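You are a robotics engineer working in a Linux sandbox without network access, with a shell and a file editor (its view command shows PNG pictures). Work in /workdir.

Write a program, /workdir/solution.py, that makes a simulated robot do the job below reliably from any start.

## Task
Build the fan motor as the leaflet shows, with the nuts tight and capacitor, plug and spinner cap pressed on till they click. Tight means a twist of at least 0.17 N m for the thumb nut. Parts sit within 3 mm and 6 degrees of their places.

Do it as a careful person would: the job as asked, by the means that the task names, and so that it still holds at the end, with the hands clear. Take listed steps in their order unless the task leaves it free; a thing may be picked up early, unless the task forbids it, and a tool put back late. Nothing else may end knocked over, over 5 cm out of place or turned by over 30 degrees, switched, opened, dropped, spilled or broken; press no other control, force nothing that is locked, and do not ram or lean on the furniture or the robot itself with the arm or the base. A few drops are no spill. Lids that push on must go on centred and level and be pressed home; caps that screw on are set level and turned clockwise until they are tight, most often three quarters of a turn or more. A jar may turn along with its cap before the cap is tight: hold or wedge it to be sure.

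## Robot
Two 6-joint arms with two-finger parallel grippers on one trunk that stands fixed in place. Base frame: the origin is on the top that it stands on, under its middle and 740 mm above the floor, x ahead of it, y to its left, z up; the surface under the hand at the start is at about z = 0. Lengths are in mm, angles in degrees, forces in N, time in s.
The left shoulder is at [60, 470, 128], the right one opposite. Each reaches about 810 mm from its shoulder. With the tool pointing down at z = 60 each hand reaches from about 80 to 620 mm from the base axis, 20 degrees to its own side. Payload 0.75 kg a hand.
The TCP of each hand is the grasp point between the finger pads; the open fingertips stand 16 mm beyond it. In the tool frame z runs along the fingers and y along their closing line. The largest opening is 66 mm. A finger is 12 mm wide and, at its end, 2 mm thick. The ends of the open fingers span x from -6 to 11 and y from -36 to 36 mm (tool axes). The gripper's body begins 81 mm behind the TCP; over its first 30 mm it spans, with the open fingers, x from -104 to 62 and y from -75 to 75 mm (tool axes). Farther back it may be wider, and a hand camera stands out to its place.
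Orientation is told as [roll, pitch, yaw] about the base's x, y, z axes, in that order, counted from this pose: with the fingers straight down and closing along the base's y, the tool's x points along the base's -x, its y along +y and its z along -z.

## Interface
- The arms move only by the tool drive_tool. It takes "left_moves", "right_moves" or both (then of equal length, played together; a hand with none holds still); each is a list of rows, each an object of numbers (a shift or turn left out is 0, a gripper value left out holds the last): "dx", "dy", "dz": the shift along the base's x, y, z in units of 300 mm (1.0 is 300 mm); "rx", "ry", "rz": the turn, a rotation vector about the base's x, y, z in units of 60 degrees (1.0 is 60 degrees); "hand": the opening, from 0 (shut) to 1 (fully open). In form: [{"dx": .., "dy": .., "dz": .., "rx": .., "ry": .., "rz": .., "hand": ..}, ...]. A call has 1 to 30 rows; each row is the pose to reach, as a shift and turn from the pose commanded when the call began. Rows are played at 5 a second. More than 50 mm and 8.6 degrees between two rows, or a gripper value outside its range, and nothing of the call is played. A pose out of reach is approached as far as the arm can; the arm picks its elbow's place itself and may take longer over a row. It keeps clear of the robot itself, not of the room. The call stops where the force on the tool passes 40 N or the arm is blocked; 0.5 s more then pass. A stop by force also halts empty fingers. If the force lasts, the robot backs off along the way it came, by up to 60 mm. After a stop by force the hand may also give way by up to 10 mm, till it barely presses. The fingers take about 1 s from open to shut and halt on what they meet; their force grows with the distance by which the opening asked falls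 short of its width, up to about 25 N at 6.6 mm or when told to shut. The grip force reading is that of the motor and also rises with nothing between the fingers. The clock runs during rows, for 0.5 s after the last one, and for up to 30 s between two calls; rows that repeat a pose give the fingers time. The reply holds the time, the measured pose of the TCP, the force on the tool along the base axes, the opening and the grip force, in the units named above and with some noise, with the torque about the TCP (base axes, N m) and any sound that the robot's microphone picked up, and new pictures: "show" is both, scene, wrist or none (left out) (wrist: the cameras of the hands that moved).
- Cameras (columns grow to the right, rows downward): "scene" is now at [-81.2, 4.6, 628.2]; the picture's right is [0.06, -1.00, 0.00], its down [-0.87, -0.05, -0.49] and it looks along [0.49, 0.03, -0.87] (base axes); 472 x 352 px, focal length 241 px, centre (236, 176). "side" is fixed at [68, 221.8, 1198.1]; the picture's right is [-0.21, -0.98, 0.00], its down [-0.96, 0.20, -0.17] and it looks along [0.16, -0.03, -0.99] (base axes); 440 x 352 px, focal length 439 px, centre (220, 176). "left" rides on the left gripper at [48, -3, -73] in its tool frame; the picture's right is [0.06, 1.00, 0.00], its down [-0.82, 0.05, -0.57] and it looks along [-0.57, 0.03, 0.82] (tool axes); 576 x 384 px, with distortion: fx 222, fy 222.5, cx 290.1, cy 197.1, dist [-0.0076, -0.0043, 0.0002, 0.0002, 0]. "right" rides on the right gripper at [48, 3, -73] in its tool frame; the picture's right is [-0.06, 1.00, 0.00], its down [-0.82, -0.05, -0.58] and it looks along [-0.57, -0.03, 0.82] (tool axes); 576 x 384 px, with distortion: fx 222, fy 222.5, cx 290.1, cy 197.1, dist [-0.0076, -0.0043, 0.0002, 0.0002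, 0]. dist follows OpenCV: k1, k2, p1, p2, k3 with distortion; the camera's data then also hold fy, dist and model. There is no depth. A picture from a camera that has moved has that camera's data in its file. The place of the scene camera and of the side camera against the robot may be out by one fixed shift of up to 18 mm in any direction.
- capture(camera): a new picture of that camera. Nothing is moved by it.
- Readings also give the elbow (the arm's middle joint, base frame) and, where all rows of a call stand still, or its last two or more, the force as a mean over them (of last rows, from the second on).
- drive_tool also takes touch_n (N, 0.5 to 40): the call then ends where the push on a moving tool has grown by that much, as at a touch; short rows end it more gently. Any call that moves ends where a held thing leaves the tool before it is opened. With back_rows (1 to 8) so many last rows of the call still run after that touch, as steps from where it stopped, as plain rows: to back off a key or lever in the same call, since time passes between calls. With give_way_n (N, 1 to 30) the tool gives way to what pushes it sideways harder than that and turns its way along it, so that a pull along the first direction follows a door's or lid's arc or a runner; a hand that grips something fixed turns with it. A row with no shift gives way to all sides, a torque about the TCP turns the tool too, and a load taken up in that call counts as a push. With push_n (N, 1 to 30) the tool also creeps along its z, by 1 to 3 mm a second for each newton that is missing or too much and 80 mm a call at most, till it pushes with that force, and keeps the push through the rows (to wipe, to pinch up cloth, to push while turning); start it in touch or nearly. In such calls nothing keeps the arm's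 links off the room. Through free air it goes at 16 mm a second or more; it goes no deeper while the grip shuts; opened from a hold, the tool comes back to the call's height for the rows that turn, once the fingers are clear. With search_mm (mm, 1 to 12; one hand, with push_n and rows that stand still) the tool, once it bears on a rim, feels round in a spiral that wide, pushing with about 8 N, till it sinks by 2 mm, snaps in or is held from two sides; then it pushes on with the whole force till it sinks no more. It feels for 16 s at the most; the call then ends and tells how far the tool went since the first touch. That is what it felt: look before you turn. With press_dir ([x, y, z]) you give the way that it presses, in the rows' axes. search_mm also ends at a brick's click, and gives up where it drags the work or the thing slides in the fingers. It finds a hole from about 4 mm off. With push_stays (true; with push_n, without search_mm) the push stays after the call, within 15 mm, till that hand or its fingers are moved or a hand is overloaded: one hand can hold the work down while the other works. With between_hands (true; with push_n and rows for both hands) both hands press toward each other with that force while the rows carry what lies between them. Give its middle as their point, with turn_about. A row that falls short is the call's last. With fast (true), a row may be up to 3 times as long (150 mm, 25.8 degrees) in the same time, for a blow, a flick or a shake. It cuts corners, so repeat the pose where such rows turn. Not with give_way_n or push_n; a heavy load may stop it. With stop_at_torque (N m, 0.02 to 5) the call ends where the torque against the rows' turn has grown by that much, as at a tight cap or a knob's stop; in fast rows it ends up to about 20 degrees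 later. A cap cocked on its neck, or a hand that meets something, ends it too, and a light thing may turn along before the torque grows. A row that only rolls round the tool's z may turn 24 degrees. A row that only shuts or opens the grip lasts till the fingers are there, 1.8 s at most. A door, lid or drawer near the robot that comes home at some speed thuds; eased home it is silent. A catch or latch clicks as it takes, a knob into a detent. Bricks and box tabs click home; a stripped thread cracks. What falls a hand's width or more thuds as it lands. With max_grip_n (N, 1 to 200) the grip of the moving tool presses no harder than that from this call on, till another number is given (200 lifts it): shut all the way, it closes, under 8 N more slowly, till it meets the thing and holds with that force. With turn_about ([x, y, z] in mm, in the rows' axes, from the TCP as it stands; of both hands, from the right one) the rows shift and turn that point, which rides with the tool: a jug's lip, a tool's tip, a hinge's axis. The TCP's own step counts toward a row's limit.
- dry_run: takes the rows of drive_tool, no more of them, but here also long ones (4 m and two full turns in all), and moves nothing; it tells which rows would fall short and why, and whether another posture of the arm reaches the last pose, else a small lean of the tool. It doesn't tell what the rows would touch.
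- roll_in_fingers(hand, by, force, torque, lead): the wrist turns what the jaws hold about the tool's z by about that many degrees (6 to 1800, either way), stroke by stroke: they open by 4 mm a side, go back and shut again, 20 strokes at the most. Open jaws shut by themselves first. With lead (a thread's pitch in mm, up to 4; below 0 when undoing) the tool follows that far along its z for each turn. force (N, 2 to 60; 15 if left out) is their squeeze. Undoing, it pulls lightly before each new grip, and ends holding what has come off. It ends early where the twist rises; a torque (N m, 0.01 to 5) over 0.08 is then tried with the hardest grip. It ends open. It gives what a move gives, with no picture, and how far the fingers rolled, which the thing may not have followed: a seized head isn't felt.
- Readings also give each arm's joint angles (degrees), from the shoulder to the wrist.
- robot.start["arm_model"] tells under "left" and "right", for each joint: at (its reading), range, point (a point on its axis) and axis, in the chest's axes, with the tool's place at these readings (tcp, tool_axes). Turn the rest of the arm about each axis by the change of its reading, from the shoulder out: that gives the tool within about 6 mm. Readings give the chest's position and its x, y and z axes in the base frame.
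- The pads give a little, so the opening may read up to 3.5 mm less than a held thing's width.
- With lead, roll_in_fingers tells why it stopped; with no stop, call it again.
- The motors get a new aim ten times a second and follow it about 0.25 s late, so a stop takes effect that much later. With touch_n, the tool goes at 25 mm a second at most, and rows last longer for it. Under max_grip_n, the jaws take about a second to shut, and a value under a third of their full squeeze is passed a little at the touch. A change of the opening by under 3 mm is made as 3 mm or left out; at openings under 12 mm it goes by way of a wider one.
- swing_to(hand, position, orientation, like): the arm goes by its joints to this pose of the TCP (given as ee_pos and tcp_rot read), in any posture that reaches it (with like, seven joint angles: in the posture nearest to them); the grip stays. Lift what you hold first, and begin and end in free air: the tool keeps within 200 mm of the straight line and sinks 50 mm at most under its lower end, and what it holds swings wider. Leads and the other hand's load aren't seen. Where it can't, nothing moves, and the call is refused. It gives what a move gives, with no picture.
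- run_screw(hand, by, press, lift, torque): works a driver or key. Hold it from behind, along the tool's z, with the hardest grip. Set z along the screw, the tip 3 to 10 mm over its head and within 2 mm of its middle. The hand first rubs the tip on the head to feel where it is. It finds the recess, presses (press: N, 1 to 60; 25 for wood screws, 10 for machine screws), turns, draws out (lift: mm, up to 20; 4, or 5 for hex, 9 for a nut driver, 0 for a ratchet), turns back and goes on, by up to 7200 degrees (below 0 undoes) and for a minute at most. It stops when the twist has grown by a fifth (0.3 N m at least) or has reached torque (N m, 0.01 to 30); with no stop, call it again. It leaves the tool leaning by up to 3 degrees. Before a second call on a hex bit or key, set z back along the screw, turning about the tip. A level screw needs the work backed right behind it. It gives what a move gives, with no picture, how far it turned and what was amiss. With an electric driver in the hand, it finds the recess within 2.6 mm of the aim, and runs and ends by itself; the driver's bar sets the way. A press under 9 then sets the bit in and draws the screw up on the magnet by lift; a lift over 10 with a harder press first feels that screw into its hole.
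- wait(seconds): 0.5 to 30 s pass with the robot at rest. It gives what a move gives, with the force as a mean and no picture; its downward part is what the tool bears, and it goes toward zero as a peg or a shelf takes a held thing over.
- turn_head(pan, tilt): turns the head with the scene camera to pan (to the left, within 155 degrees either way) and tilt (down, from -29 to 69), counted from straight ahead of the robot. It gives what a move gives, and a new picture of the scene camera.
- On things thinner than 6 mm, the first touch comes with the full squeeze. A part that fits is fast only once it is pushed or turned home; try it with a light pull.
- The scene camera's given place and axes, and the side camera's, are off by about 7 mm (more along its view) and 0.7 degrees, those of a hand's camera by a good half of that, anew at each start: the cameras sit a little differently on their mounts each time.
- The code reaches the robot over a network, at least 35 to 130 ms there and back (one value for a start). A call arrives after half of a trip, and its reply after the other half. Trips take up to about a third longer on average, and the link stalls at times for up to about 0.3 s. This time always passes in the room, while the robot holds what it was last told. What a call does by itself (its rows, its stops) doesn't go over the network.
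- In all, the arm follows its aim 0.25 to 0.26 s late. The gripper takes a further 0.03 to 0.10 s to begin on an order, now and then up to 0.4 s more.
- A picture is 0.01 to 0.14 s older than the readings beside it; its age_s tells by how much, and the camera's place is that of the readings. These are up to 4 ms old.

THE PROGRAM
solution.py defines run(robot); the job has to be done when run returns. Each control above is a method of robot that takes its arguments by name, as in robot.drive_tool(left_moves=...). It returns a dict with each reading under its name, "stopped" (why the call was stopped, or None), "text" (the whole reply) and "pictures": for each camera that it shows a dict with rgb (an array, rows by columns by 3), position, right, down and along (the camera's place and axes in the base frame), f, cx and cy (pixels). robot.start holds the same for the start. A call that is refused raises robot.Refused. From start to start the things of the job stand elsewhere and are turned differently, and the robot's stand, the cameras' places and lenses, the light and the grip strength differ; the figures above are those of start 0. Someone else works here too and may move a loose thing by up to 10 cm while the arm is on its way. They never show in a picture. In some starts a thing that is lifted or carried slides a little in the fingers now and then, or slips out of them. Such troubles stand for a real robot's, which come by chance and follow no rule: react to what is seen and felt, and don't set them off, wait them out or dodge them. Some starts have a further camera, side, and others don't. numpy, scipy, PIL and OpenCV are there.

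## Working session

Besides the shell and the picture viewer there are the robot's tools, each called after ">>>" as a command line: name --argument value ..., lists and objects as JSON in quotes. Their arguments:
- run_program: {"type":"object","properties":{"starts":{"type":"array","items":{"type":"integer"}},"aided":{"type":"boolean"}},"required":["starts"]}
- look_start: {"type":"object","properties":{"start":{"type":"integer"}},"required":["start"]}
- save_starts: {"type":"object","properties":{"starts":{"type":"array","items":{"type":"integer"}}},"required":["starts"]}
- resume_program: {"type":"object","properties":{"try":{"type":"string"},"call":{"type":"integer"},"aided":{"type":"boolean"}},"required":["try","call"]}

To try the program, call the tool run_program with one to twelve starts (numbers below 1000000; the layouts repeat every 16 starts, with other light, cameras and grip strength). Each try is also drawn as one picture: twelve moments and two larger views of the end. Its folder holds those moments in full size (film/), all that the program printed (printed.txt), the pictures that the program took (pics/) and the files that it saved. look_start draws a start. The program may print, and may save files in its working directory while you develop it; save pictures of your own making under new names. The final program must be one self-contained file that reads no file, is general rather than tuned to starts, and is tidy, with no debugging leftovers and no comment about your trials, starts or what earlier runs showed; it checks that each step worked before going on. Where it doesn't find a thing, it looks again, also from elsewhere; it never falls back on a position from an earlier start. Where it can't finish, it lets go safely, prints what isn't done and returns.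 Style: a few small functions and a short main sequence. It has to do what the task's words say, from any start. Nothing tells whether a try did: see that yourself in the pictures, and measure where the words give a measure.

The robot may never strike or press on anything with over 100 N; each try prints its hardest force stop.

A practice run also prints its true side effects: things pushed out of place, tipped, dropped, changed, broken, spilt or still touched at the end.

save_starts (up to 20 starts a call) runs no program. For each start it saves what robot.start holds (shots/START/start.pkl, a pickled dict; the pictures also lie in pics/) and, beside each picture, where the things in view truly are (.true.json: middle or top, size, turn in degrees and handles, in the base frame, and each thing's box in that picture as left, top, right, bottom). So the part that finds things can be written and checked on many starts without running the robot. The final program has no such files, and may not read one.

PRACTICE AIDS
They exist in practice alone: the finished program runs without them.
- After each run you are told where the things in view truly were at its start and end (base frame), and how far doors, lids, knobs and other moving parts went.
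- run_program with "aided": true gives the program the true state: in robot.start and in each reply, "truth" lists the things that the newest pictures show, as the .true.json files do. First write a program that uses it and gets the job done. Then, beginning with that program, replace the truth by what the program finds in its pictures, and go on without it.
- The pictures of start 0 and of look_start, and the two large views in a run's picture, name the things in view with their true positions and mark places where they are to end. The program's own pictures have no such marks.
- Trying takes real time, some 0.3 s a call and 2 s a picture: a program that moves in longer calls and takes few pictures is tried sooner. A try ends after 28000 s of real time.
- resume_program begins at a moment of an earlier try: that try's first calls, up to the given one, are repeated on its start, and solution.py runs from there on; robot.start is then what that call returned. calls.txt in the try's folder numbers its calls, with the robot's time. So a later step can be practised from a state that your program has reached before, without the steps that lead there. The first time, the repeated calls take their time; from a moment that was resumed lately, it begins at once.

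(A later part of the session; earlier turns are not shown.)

```bash
cd /workdir; ls; ls src exp tools runs; wc -l src/*.py exp/e9.py
```

```text
exp
pics
runs
shots
solution.py
src
src_old1
src_old2
start0
tools
view
exp:
e1.py
e2.py
e3.py
e4.py
e5.py
e6.py
e7.py
e8.py
e9.py
lib0.py

runs:
002_start0
003_start0
004_start0
004_start1
004_start2
004_start4
004_start5
004_start6
005_start0
005_start1
006_start0
006_start1
006_start2
006_start4
006_start5
006_start6
006_start7
006_start8
007_start0
007_start1
007_start10
007_start11
007_start12
007_start13
007_start14
007_start15
007_start2
007_start5
007_start7
007_start9
008_start0
008_start1
008_start13
008_start4
008_start6
008_start8
009_start0
009_start1
009_start4
009_start7
010_start0

src:
a_geom.py
b_solid.py
c_models.py
d_arm.py
e_view.py
f_find.py
g_calibrate.py
h_plan.py
i_bench.py
j_handle.py
k_build.py

tools:
an1.py
an2.py
an3.py
an4.py
cal0.py
cal1.py
cal2.py
cal3.py
det1.py
det2.py
dev.py
devlog.py
dm.py
dry.py
ed.py
f1.py
f2.py
f3.py
f4.py
f_arm.py
f_base.py
f_base2.py
f_base3.py
f_base4.py
f_fing.py
fake.py
gt.py
jf.py
jf2.py
jf3.py
kin.py
logs.py
m_base.py
m_board.py
m_board2.py
m_board3.py
m_fing.py
m_parts.py
m_pole.py
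mk.sh
mont.py
occ.py
paint.py
pv.py
q1.py
q2.py
q3.py
q4.py
rp.py
shots.py
show.py
sl.sh
sv.py
t1.py
t2.py
t3.py
t4.py
t5.py
t6.py
t7.py
t8.py
t9.py
tcal.py
vis0.py
  105 src/a_geom.py
  186 src/b_solid.py
  140 src/c_models.py
  171 src/d_arm.py
  243 src/e_view.py
  201 src/f_find.py
   68 src/g_calibrate.py
  137 src/h_plan.py
  153 src/i_bench.py
  145 src/j_handle.py
  170 src/k_build.py
   24 exp/e9.py
 1743 total
```

```bash
cd /workdir; cat src/a_geom.py src/b_solid.py src/c_models.py
```

```text
"""Builds the fan motor of the leaflet.

Parts are found by fitting solid models to the pictures of the hand cameras. The motor's base, which is
fixed, is the reference that corrects what the arms read. Poses are 4 x 4 matrices, lengths in mm.
"""
import collections
import itertools

import cv2
import numpy as np
from scipy.spatial import ConvexHull
from scipy.spatial.transform import Rotation


class Unfinished(Exception):
    """The job can't go on; the message says why."""


class Mishap(Exception):
    """A step went wrong in a way that allows another try. If a part went missing, the spot is where it last was."""

    def __init__(self, message, spot=None):
        super().__init__(message)
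        self.spot = spot


# ---------------------------------------------------------------- poses

X, Y, Z = np.eye(3)


def turn(axis, degrees):
    """The pose that turns about an axis through the origin."""
    return pose(cv2.Rodrigues(np.radians(degrees) * np.asarray(axis, float))[0])


def shift(x=0.0, y=0.0, z=0.0):
    return pose(position=(x, y, z))


def pose(rotation=np.eye(3), position=(0, 0, 0)):
    """One pose, or a stack of them."""
    result = np.zeros(np.broadcast_shapes(np.shape(rotation)[:-2], np.shape(position)[:-1]) + (4, 4))
    result[..., :3, :3], result[..., :3, 3], result[..., 3, 3] = rotation, position, 1
    return result


def inverse(p):
    return pose(p[:3, :3].T, -p[:3, :3].T @ p[:3, 3])


def apply(p, points):
    """Points moved by a pose, or by each pose of a stack."""
    moved = np.asarray(points) @ np.swapaxes(p[..., :3, :3], -1, -2)
    return moved + (p[..., None, :3, 3] if moved.ndim == p.ndim > 2 else p[..., :3, 3])


def unit(v):
    return v / (np.linalg.norm(v, axis=-1, keepdims=True) + 1e-12)


def nudged(p, step):
    """The pose shifted by step[:3] and turned about its own origin by step[3:] (radians), in the outer axes."""
    return pose(cv2.Rodrigues(np.array(step[3:], float))[0] @ p[:3, :3], p[:3, 3] + step[:3])


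def difference(a, b):
    """The step that nudges pose b to pose a."""
    return np.r_[a[:3, 3] - b[:3, 3], Rotation.from_matrix(a[:3, :3] @ b[:3, :3].T).as_rotvec()]


def twist(points, axes, at):
    """How a pose at a place moves for a turn about each of these axes."""
    return np.r_[np.cross(axes, at - points).T, axes.T]


def angle_between(a, b):
    return np.degrees(np.arccos(np.clip(unit(a) @ unit(b), -1, 1)))


def stiffness(mm, degrees, axes=np.eye(4), lever=(0, 0, 0)):
    """The information matrix of a pose that is known to so many mm and degrees, along each of these axes or all.
    The lever leads from the pose's origin to the point that this is said of."""
    both = np.kron(np.eye(2), axes[:3, :3])
    both[3:, :3] = np.cross(lever, axes[:3, :3].T).T
    return both * np.r_[np.ones(3) * mm, np.radians(np.ones(3) * degrees)] ** -2.0 @ both.T


def aimed(eye, target):
    """A pose at the eye with its z toward the target."""
    along = unit(target - eye)
    right = unit(np.cross(along, np.eye(3)[np.abs(along).argmin()]))
    return pose(np.c_[right, np.cross(along, right), along], eye)


def spread_directions(count):
    z = (np.arange(count) + 0.5) * 2 / count - 1
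    angle = np.arange(count) * np.pi * (3 - np.sqrt(5))
    return np.c_[np.c_[np.cos(angle), np.sin(angle)] * np.sqrt(1 - z * z)[:, None], z]


def onto(a, b):
    """The shortest turn that brings one direction onto another."""
    axis = np.cross(a, b)
    return turn(unit(axis) if np.linalg.norm(axis) > 1e-6 else aimed(0 * a, a)[:3, 0], angle_between(a, b))

# ---------------------------------------------------------------- solid models

# Lightness, blueness and purpleness against the table's colour (see View.colours), then how widely each varies.
COLOURS = {
    'table': (-0.05, -0.01, 0.0, 0.35, 0.045, 0.022),
    'wood': (0.16, 0.03, 0.01, 0.25, 0.04, 0.022),
    'grey': (0.18, 0.24, 0.0, 0.33, 0.05, 0.022),
    'steel': (-0.06, 0.2, 0.01, 0.4, 0.1, 0.022),
    'plate': (-0.27, 0.4, 0.0, 0.33, 0.06, 0.025),
    'white': (0.43, 0.22, 0.0, 0.29, 0.07, 0.022),
    'black': (-0.7, 0.22, 0.02, 0.46, 0.08, 0.027),
    'iron': (-0.55, 0.1, 0.02, 0.4, 0.1, 0.027),
    'brass': (-0.3, -0.49, -0.2, 0.55, 0.23, 0.08),
    'yellow': (-0.05, -0.56, -0.33, 0.45, 0.19, 0.1),
    'red': (-0.25, -0.27, 0.59, 0.46, 0.12, 0.14),
    'copper': (-0.6, -0.69, 0.32, 0.4, 0.21, 0.12),
    'blue': (-0.1, 0.77, -0.2, 0.3, 0.1, 0.12),
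}
PAINT = {name: number for number, name in enumerate(COLOURS)}
DIRECTIONS = spread_directions(140)
SKETCH = 64
RANDOM = np.random.default_rng(0)


def loft(loops, paint):
    """A skin over closed loops of equal length (anticlockwise, from below outward and up), with a paint per band."""
    loops = np.array(loops, float)
    return [(loops, [paint] * (len(loops) - 1) if isinstance(paint, str) else paint)]


def ring(radius, z, n=24):
    a = 2 * np.pi * (np.arange(n) + 0.5) / n
    return np.c_[np.c_[np.cos(a), np.sin(a)] * radius / np.cos(np.pi / n), np.full(n, z)]


def lathe(profile, paint, n=24):
    return loft([ring(r, z, n) for r, z in profile], paint)


def tube(inner, outer, z0, z1, paint, n=24):
    return lathe([(inner, z0), (outer, z0), (outer, z1), (inner, z1)] + ([(inner, z0)] if inner else []), paint, n)


def wall(inner, outer, z0, z1, paint):
    """An upright wall between two outlines."""
    return loft([np.c_[o, np.full(len(o), z)] for o, z in
                 ((inner, z0), (outer, z0), (outer, z1), (inner, z1), (inner, z0))], paint)


def prism(outline, z0, z1, paint):
    middle = np.tile(np.mean(outline, axis=0), (len(outline), 1))
    return wall(middle, outline, z0, z1, paint)


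def strip(outer, inner, z0, z1, paint):
    """An upright wall between two open lines that run anticlockwise."""
    loops = np.array([((*i, z0), (*i, z1), (*o, z1), (*o, z0)) for o, i in zip(outer, inner)], float)
    return loft([0 * loops[0] + loops[0].mean(axis=0), *loops, 0 * loops[-1] + loops[-1].mean(axis=0)], paint)


def rectangle(x0, x1, y0, y1):
    return np.array([(x0, y0), (x1, y0), (x1, y1), (x0, y1)], float)


def box(x0, x1, y0, y1, z0, z1, paint):
    return prism(rectangle(x0, x1, y0, y1), z0, z1, paint)


def placed(skins, *poses):
    return [(apply(p, loops), paints) for p in poses for loops, paints in skins]


def cast(points, triangles, camera):
    """For the ray from a camera to each point: the point's distance over that of the first triangle met (0 if
    there is none), and which triangle that is."""
    ratio, which = np.zeros(len(points)), np.zeros(len(points), int)
    rays, corners = apply(inverse(camera), points), apply(inverse(camera), triangles)
    if not len(corners) or not len(points):
        return ratio, which
    spots, flat = rays[:, :2] / rays[:, 2:].clip(1), corners[..., :2] / corners[..., 2:].clip(1)
    low, high = flat.min(axis=1), flat.max(axis=1)
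    a, b, c = corners.transpose(1, 0, 2)
    weights = np.stack([np.cross(b, c), np.cross(c, a), np.cross(a, b)])
    weights /= np.sum(weights[0] * a, axis=1)[:, None]
    count = int(np.sqrt(len(points) / 70)) + 1
    for column in np.array_split(np.argsort(spots[:, 0]), count):
        for tile in np.array_split(column[np.argsort(spots[column, 1])], count):
            near = np.flatnonzero(np.all((high >= spots[tile].min(axis=0)) & (low <= spots[tile].max(axis=0)), axis=1))
            if len(near):
                share = weights[:, near] @ rays[tile].T
                met = share.sum(axis=0) * (share.min(axis=0) > -1e-6)
                ratio[tile], which[tile] = met.max(axis=0), near[met.argmax(axis=0)]
    return ratio, which


def hidden(points, triangles, camera):
    return (cast(points, triangles, camera)[0] - 1) * np.linalg.norm(points - camera[:3, 3], axis=1) > 0.6


class Solid:
    """The painted triangles of a thing, and points along its edges, about so many mm apart."""

    def __init__(self, skins, spacing=1.5):
        triangles, edges, paints = [], [], []
        for loops, names in skins:
            a, d = loops[:-1], loops[1:]
            b, c = np.roll(a, -1, axis=1), np.roll(d, -1, axis=1)
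            paint = np.repeat([[PAINT[name]] for name in names], loops.shape[1], axis=1)
            triangles += [np.stack(t, axis=2).reshape(-1, 3, 3) for t in ((a, b, c), (a, c, d))]
            paints += [paint.ravel()] * 2
            face = np.dstack([unit(np.cross(c - a, d - b)), paint])
            edges.append(np.dstack([d, a, face, np.roll(face, 1, axis=1)]).reshape(-1, 14))
            first = 0 if np.allclose(loops[0], loops[-1]) else 1
            edges.append(np.dstack([a, b, face, np.roll(face, 1, axis=0)])[first:].reshape(-1, 14))
        triangles = np.concatenate(triangles)
        areas = np.cross(triangles[:, 1] - triangles[:, 0], triangles[:, 2] - triangles[:, 0]) / 2
        real = np.linalg.norm(areas, axis=1) > 1e-3
        self.triangles, self.areas, self.paints = triangles[real], areas[real], np.concatenate(paints)[real]
        self.corners = np.unique(self.triangles.reshape(-1, 3).round(3), axis=0)
        self.middle = (self.corners.min(axis=0) + self.corners.max(axis=0)) / 2
        self.radius = np.linalg.norm(self.corners - self.middle, axis=1).max()
        self.sample_edges(np.concatenate(edges), spacing)
        self.sketches = {}

    def sample_edges(self, edges, spacing):
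        """Each edge is given as its two ends, then the normal and paint of the face to its left and to its right."""
        length = np.linalg.norm(edges[:, 3:6] - edges[:, :3], axis=1)
        bend = np.sum(edges[:, 6:9] * edges[:, 10:13], axis=1)
        repainted = edges[:, 9] != edges[:, 13]
        faced = np.minimum(np.abs(edges[:, 6:9]).sum(1), np.abs(edges[:, 10:13]).sum(1)) > 0.5
        counts = np.rint(length / spacing).clip(1).astype(int) * ((length > 0.2) & faced & ((bend < 0.9995) | repainted))
        which = np.repeat(np.arange(len(edges)), counts)
        along = np.concatenate([(np.arange(n) + 0.5) / n for n in counts if n])[:, None]
        edges = edges[which]
        self.points = edges[:, :3] * (1 - along) + edges[:, 3:6] * along
        self.tangents = (edges[:, 3:6] - edges[:, :3]) / counts[which, None]
        self.sides = np.stack([edges[:, 6:9], edges[:, 10:13]], axis=1)
        self.side_paints = edges[:, [9, 13]].astype(int)
        self.sharp = ((bend < 0.8) | repainted)[which]

    def front(self, at, eye):
        """Which triangles face the eye when the solid lies at this pose."""
        return np.sum(self.areas * (apply(inverse(at), eye) - self.triangles[:, 0]), axis=1) > 1e-3

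    def facing(self, at, eye):
        return apply(at, self.triangles[self.front(at, eye)])

    def outline(self, at, camera, others=()):
        """The edge points that make lines in a camera's picture, and the paints to their left and right (-1 for
        whatever lies behind). Others are pairs of solid and pose that may hide it."""
        eye = camera[:3, 3]
        front = np.einsum('nij,nj->ni', self.sides, apply(inverse(at), eye) - self.points) > 0
        index = np.flatnonzero((front[:, 0] != front[:, 1]) | (self.sharp & front[:, 0]))
        cover = np.concatenate([solid.facing(where, eye) for solid, where in [(self, at), *others]])
        index = index[~hidden(apply(at, self.points[index]), cover, camera)]
        return index, np.where(front, self.side_paints, -1)[index]

    def scatter(self, weights, count):
        """Points on the triangles, as many on each as its weight asks, and the triangle of each."""
        which = evenly(weights, count)
        return np.einsum('ni,nij->nj', RANDOM.dirichlet([1, 1, 1], count), self.triangles[which]), which

    def sketch(self, direction):
        """What shows from one of the DIRECTIONS: points on edges, their tangents, points on faces, the paints of
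        these, then the length of the edges and the area of the faces."""
        if direction not in self.sketches:
            toward = DIRECTIONS[direction]
            camera = aimed(self.middle + toward * (150 + self.radius), self.middle)
            index, paints = self.outline(np.eye(4), camera)
            lengths = np.linalg.norm(np.cross(self.tangents[index], toward), axis=1)
            lengths *= np.where(paints[:, 0] == paints[:, 1], 0.5, 1)
            index = index[evenly(lengths, SKETCH)]
            areas = (self.areas @ toward).clip(0)
            spots, which = self.scatter(areas, 3 * SKETCH)
            seen = ~hidden(spots, self.facing(np.eye(4), camera[:3, 3]), camera)
            kept = evenly(seen, SKETCH)
            self.sketches[direction] = (np.float32([self.points[index], self.tangents[index], spots[kept]]),
                                        self.paints[which[kept]], (lengths.sum(), areas.sum() * seen.mean()))
        return self.sketches[direction]


def evenly(weights, count):
    """So many indices, each about as often as its weight asks."""
    total = np.cumsum(weights)
    return np.searchsorted(total, (np.arange(count) + 0.5) / count * total[-1])


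# ---------------------------------------------------------------- the things, upright and with their foot at the origin

QUARTERS = [turn(Z, angle) for angle in (0, 90, 180, 270)]
STUD = 41.72


def polygon(apothem, sides, count, phase=0.0):
    """A regular polygon as so many points, evenly spread in angle."""
    a = 2 * np.pi * np.arange(count) / count
    off_middle = (a - np.radians(phase) + np.pi / sides) % (2 * np.pi / sides) - np.pi / sides
    return np.c_[np.cos(a), np.sin(a)] * (apothem / np.cos(off_middle))[:, None]


def frame(x, y, rim, z0, z1, paint):
    """A rectangular wall around a hollow of these half widths."""
    return wall(rectangle(-x, x, -y, y), rectangle(-x - rim, x + rim, -y - rim, y + rim), z0, z1, paint)


def base_model():
    outer, inner = polygon(50.9, 12, 48, 15), polygon(39.9, 8, 48)
    loops = ((0 * outer, 17.6), (outer, 17.6), (outer, 40.1), (inner, 40.1), (inner, 24.1), (0 * inner, 24.1))
    stud = tube(0, 8.5, 10, 40.3, 'grey', 16) + tube(0, 2.9, 40.3, 108, 'steel', 12)
    bolt = prism(polygon(4.2, 6, 6, 30), 10, 13, 'steel')
    return (box(-75, 75, -80, 80, 0, 10, 'plate') + loft([np.c_[o, np.full(48, z)] for o, z in loops], 'grey')
            + tube(16, 18, 24.1, 26.1, 'grey') + placed(placed(stud, shift(STUD, STUD)), *QUARTERS)
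            + placed(frame(12.3, 6.3, 2.8, 24.1, 33.1, 'white'), shift(y=85)) + box(-18, 18, 50, 98, 19, 24.1, 'grey')
            + placed(frame(19.5, 8.6, 2.1, 24.1, 32.6, 'black'), shift(y=-85)) + box(-21.8, 21.8, -98, -50, 19, 24.1, 'grey')
            + placed(bolt, *[shift(x, y) for x in (-66.2, 66.2) for y in (-71.1, 71.1)]))


def board_model():
    pockets = placed(frame(15, 7.5, 3.7, 12, 19.6, 'wood'), *[shift(91, 106.3 - 55.5 * n) for n in range(4)])
    return (box(-117, 117, -135.2, 135.2, 0, 12, 'wood') + placed(tube(5.6, 15.8, 12, 21.5, 'wood'), shift(21.3, -105.6))
            + pockets + placed(frame(20, 8.7, 3.7, 12, 19.6, 'wood'), shift(90, -112.8)))


def yoke_model():
    eighth = [(47, 0), (47, 7.4), (40, 4.4), (40, 10.5), (40, 16.57), (36.1, 20.47), (32.19, 24.38)]
    quarter = np.array(eighth + [(28.28, 28.28)] + [(y, x) for x, y in eighth[:0:-1]])
    inner = np.concatenate([quarter @ q[:2, :2].T for q in QUARTERS])
    lug = placed(tube(3.35, 8.2, 0, 26, 'iron', 20), shift(STUD, STUD))
    return wall(inner, polygon(52, 1000, len(inner)), 0, 26, 'iron') + placed(lug, *QUARTERS)


def pole_model(paint):
    """The dovetail points along x."""
    a = np.radians(np.linspace(-33.2, 33.2, 7))
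    back, face = (np.c_[np.cos(a) * r - 32.6, np.sin(a) * r] for r in (25.9, 22.5))
    outer, inner = ([(x, 0), (x, top), (-x, top), (-x, 0)] for x, top in ((6.6, 51), (5.4, 49.8)))
    return (placed(strip(outer, inner, -13.8, 13.8, paint), turn(X, 90)) + box(-5.4, 5.4, -12, 12, 2.2, 47.8, 'copper')
            + prism(np.array([(6.6, -4.1), (13.9, -6.7), (13.9, 6.7), (6.6, 4.1)]), 11.4, 37.5, 'iron')
            + strip(back, face, 11.4, 37.5, 'iron'))


def rotor_model():
    body = [(4.9, 13.2), (20.8, 13.2), (20.8, 16), (20.8, 41.8), (20.8, 43.2), (20.4, 44.2), (19.6, 44.8), (18.6, 45), (4.9, 45)]
    shaft = [(4.9, 92.6), (4, 92.6), (4, 141), (3.7, 141.6), (3, 142), (0, 142)]
    return lathe([(0, 0), (4.9, 0), *body, *shaft], ['steel'] * 4 + ['iron'] + ['grey'] * 5 + ['steel'] * 6)


def bearing_model():
    profile = [(5.1, 0), (8.1, 0), (12.55, 0), (15, 0), (15, 9), (12.55, 9), (8.1, 9), (5.5, 9), (5.1, 0)]
    return lathe(profile, ['steel', 'black', 'steel', 'steel'] * 2, 32)


def shield_model():
    hub = lathe([(7.8, 30.9), (15.4, 30.9), (15.4, 22.3), (19.9, 22.3), (19.9, 39), (7.8, 39), (7.8, 30.9)], 'grey', 32)
    arm = box(19.4, 51.7, -4.7, 4.7, 25.6, 30.7, 'grey') + placed(tube(3.35, 7.8, 0, 31.1, 'grey', 20), shift(59))
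    return hub + tube(47.9, 52.2, 25.3, 30.6, 'grey', 48) + placed(placed(arm, turn(Z, 45)), *QUARTERS)


def nut_model():
    return lathe([(3.2, 0), (6, 0), (6, 4.5), (11.5, 4.5), (11.5, 14.6), (3.2, 14.6), (3.2, 0)], 'brass')


def plug_model():
    wire = [apply(shift(7.4 * np.cos(a), 0, 28 + 6.9 * np.sin(a)) @ turn(Y, -np.degrees(a)) @ turn(X, 90), ring(1, 0, 8))
            for a in np.linspace(0, np.pi, 7)]
    return box(-12, 12, -5.8, 5.8, 0, 28, 'white') + loft(wire, 'blue')


def capacitor_model():
    label = box(-15.5, 15.5, 7.8, 7.9, 20.5, 26.5, 'steel')
    return box(-19, 19, -7.8, 7.8, 0, 30, 'black') + placed(label, QUARTERS[0], QUARTERS[2])


def impeller_model():
    half = np.array([(18.7, 10.4, 8), (41.3, 30, 9), (65.5, 43, 9), (79.7, 39, 6.5), (97.3, 15.3, 2.3)])
    edge = np.r_[half * [1, -1, -1], half[::-1]] + 13 * Z
    spine = edge * [0.99, 0, 0] + 13 * Z
    blade = loft([spine - Z, edge - Z, edge + Z, spine + Z], 'blue')
    return tube(4.1, 20.3, 0, 25.5, 'blue', 32) + placed(blade, *[turn(Z, a) for a in (0, 120, 240)])


def cap_model():
    return lathe([(0, 12), (4, 12), (4, 0), (13, 0), (13, 12), (11.7, 18), (6.2, 23), (0, 23)], 'white')


def finger_corners(gap):
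    """The corners of the convex pieces that make up both fingers, in the tool's axes."""
    sections = ((16, -1.6, 8.1, 0, 1.8), (-30, -18.2, 21, 4.6, 18.4), (-55, -27, 28, 7, 27),
                (-48, -20, 24, 6, 42), (-70, -28, 31, 7, 42))
    loops = [np.c_[rectangle(*section[1:]) + (0, gap / 2), np.full(4, section[0])] for section in sections]
    return [np.concatenate(piece) * [1, side, 1] for piece in (loops[:3], loops[3:]) for side in (1, -1)]


FINGER = Solid([skin for corners in finger_corners(0)[::2] for skin in loft(corners.reshape(-1, 4, 3)[::-1], 'black')], 50)


class Kind(Solid):
    """A kind of thing. It looks the same after so many turns about its axis, and some kinds upside down as well.
    It can rest with each of the given directions pointing down."""

    def __init__(self, name, skins, turns=1, flips=False, rests=(-Z,), spacing=1.5):
        super().__init__(skins, spacing)
        self.name, self.round = name, turns == ROUND
        over = shift(*self.middle * Z) @ turn(X, 180) @ shift(*-self.middle * Z)
        self.alike = np.array([turn(Z, 360 * n / turns) @ p for p in (np.eye(4), over)[:1 + flips] for n in range(turns)])
        self.downs, self.rests = np.array(rests), [onto(down, -Z) for down in rests]
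        self.hull = np.r_[self.corners[ConvexHull(self.corners).vertices], self.points[evenly(np.ones(len(self.points)), 40)]]


ROUND = 24
BASE = Kind('base', base_model(), spacing=3)
BOARD = Kind('board', board_model(), spacing=3)
BEARING = Kind('bearing', bearing_model(), ROUND, True, (-Z, X))
YOKE = Kind('stator yoke', yoke_model(), 4, True, spacing=2)
RED_POLE = Kind('red pole', pole_model('red'), rests=(-Z, Z, X, -X, Y, -Y))
YELLOW_POLE = Kind('yellow pole', pole_model('yellow'), rests=(-Z, Z, X, -X, Y, -Y))
ROTOR = Kind('rotor', rotor_model(), ROUND, rests=(-Z, X), spacing=2)
SPACER = Kind('spacer', tube(5.2, 9, 0, 14, 'brass'), ROUND, True, (-Z, X))
SHIELD = Kind('end shield', shield_model(), 4, rests=(-Z, Z), spacing=2)
NUT = Kind('thumb nut', nut_model(), ROUND, rests=(-Z, Z, X))
PLUG = Kind('plug', plug_model(), 2, rests=(-Z, X, Y))
CAPACITOR = Kind('capacitor', capacitor_model(), 2, rests=(-Z, Z, X, Y))
COLLAR = Kind('drive collar', tube(4.3, 11, 0, 10, 'black'), ROUND, True, (-Z, X))
IMPELLER = Kind('impeller', impeller_model(), 3, True, spacing=3)
CAP = Kind('spinner cap', cap_model(), ROUND, rests=(-Z, Z, X))
```

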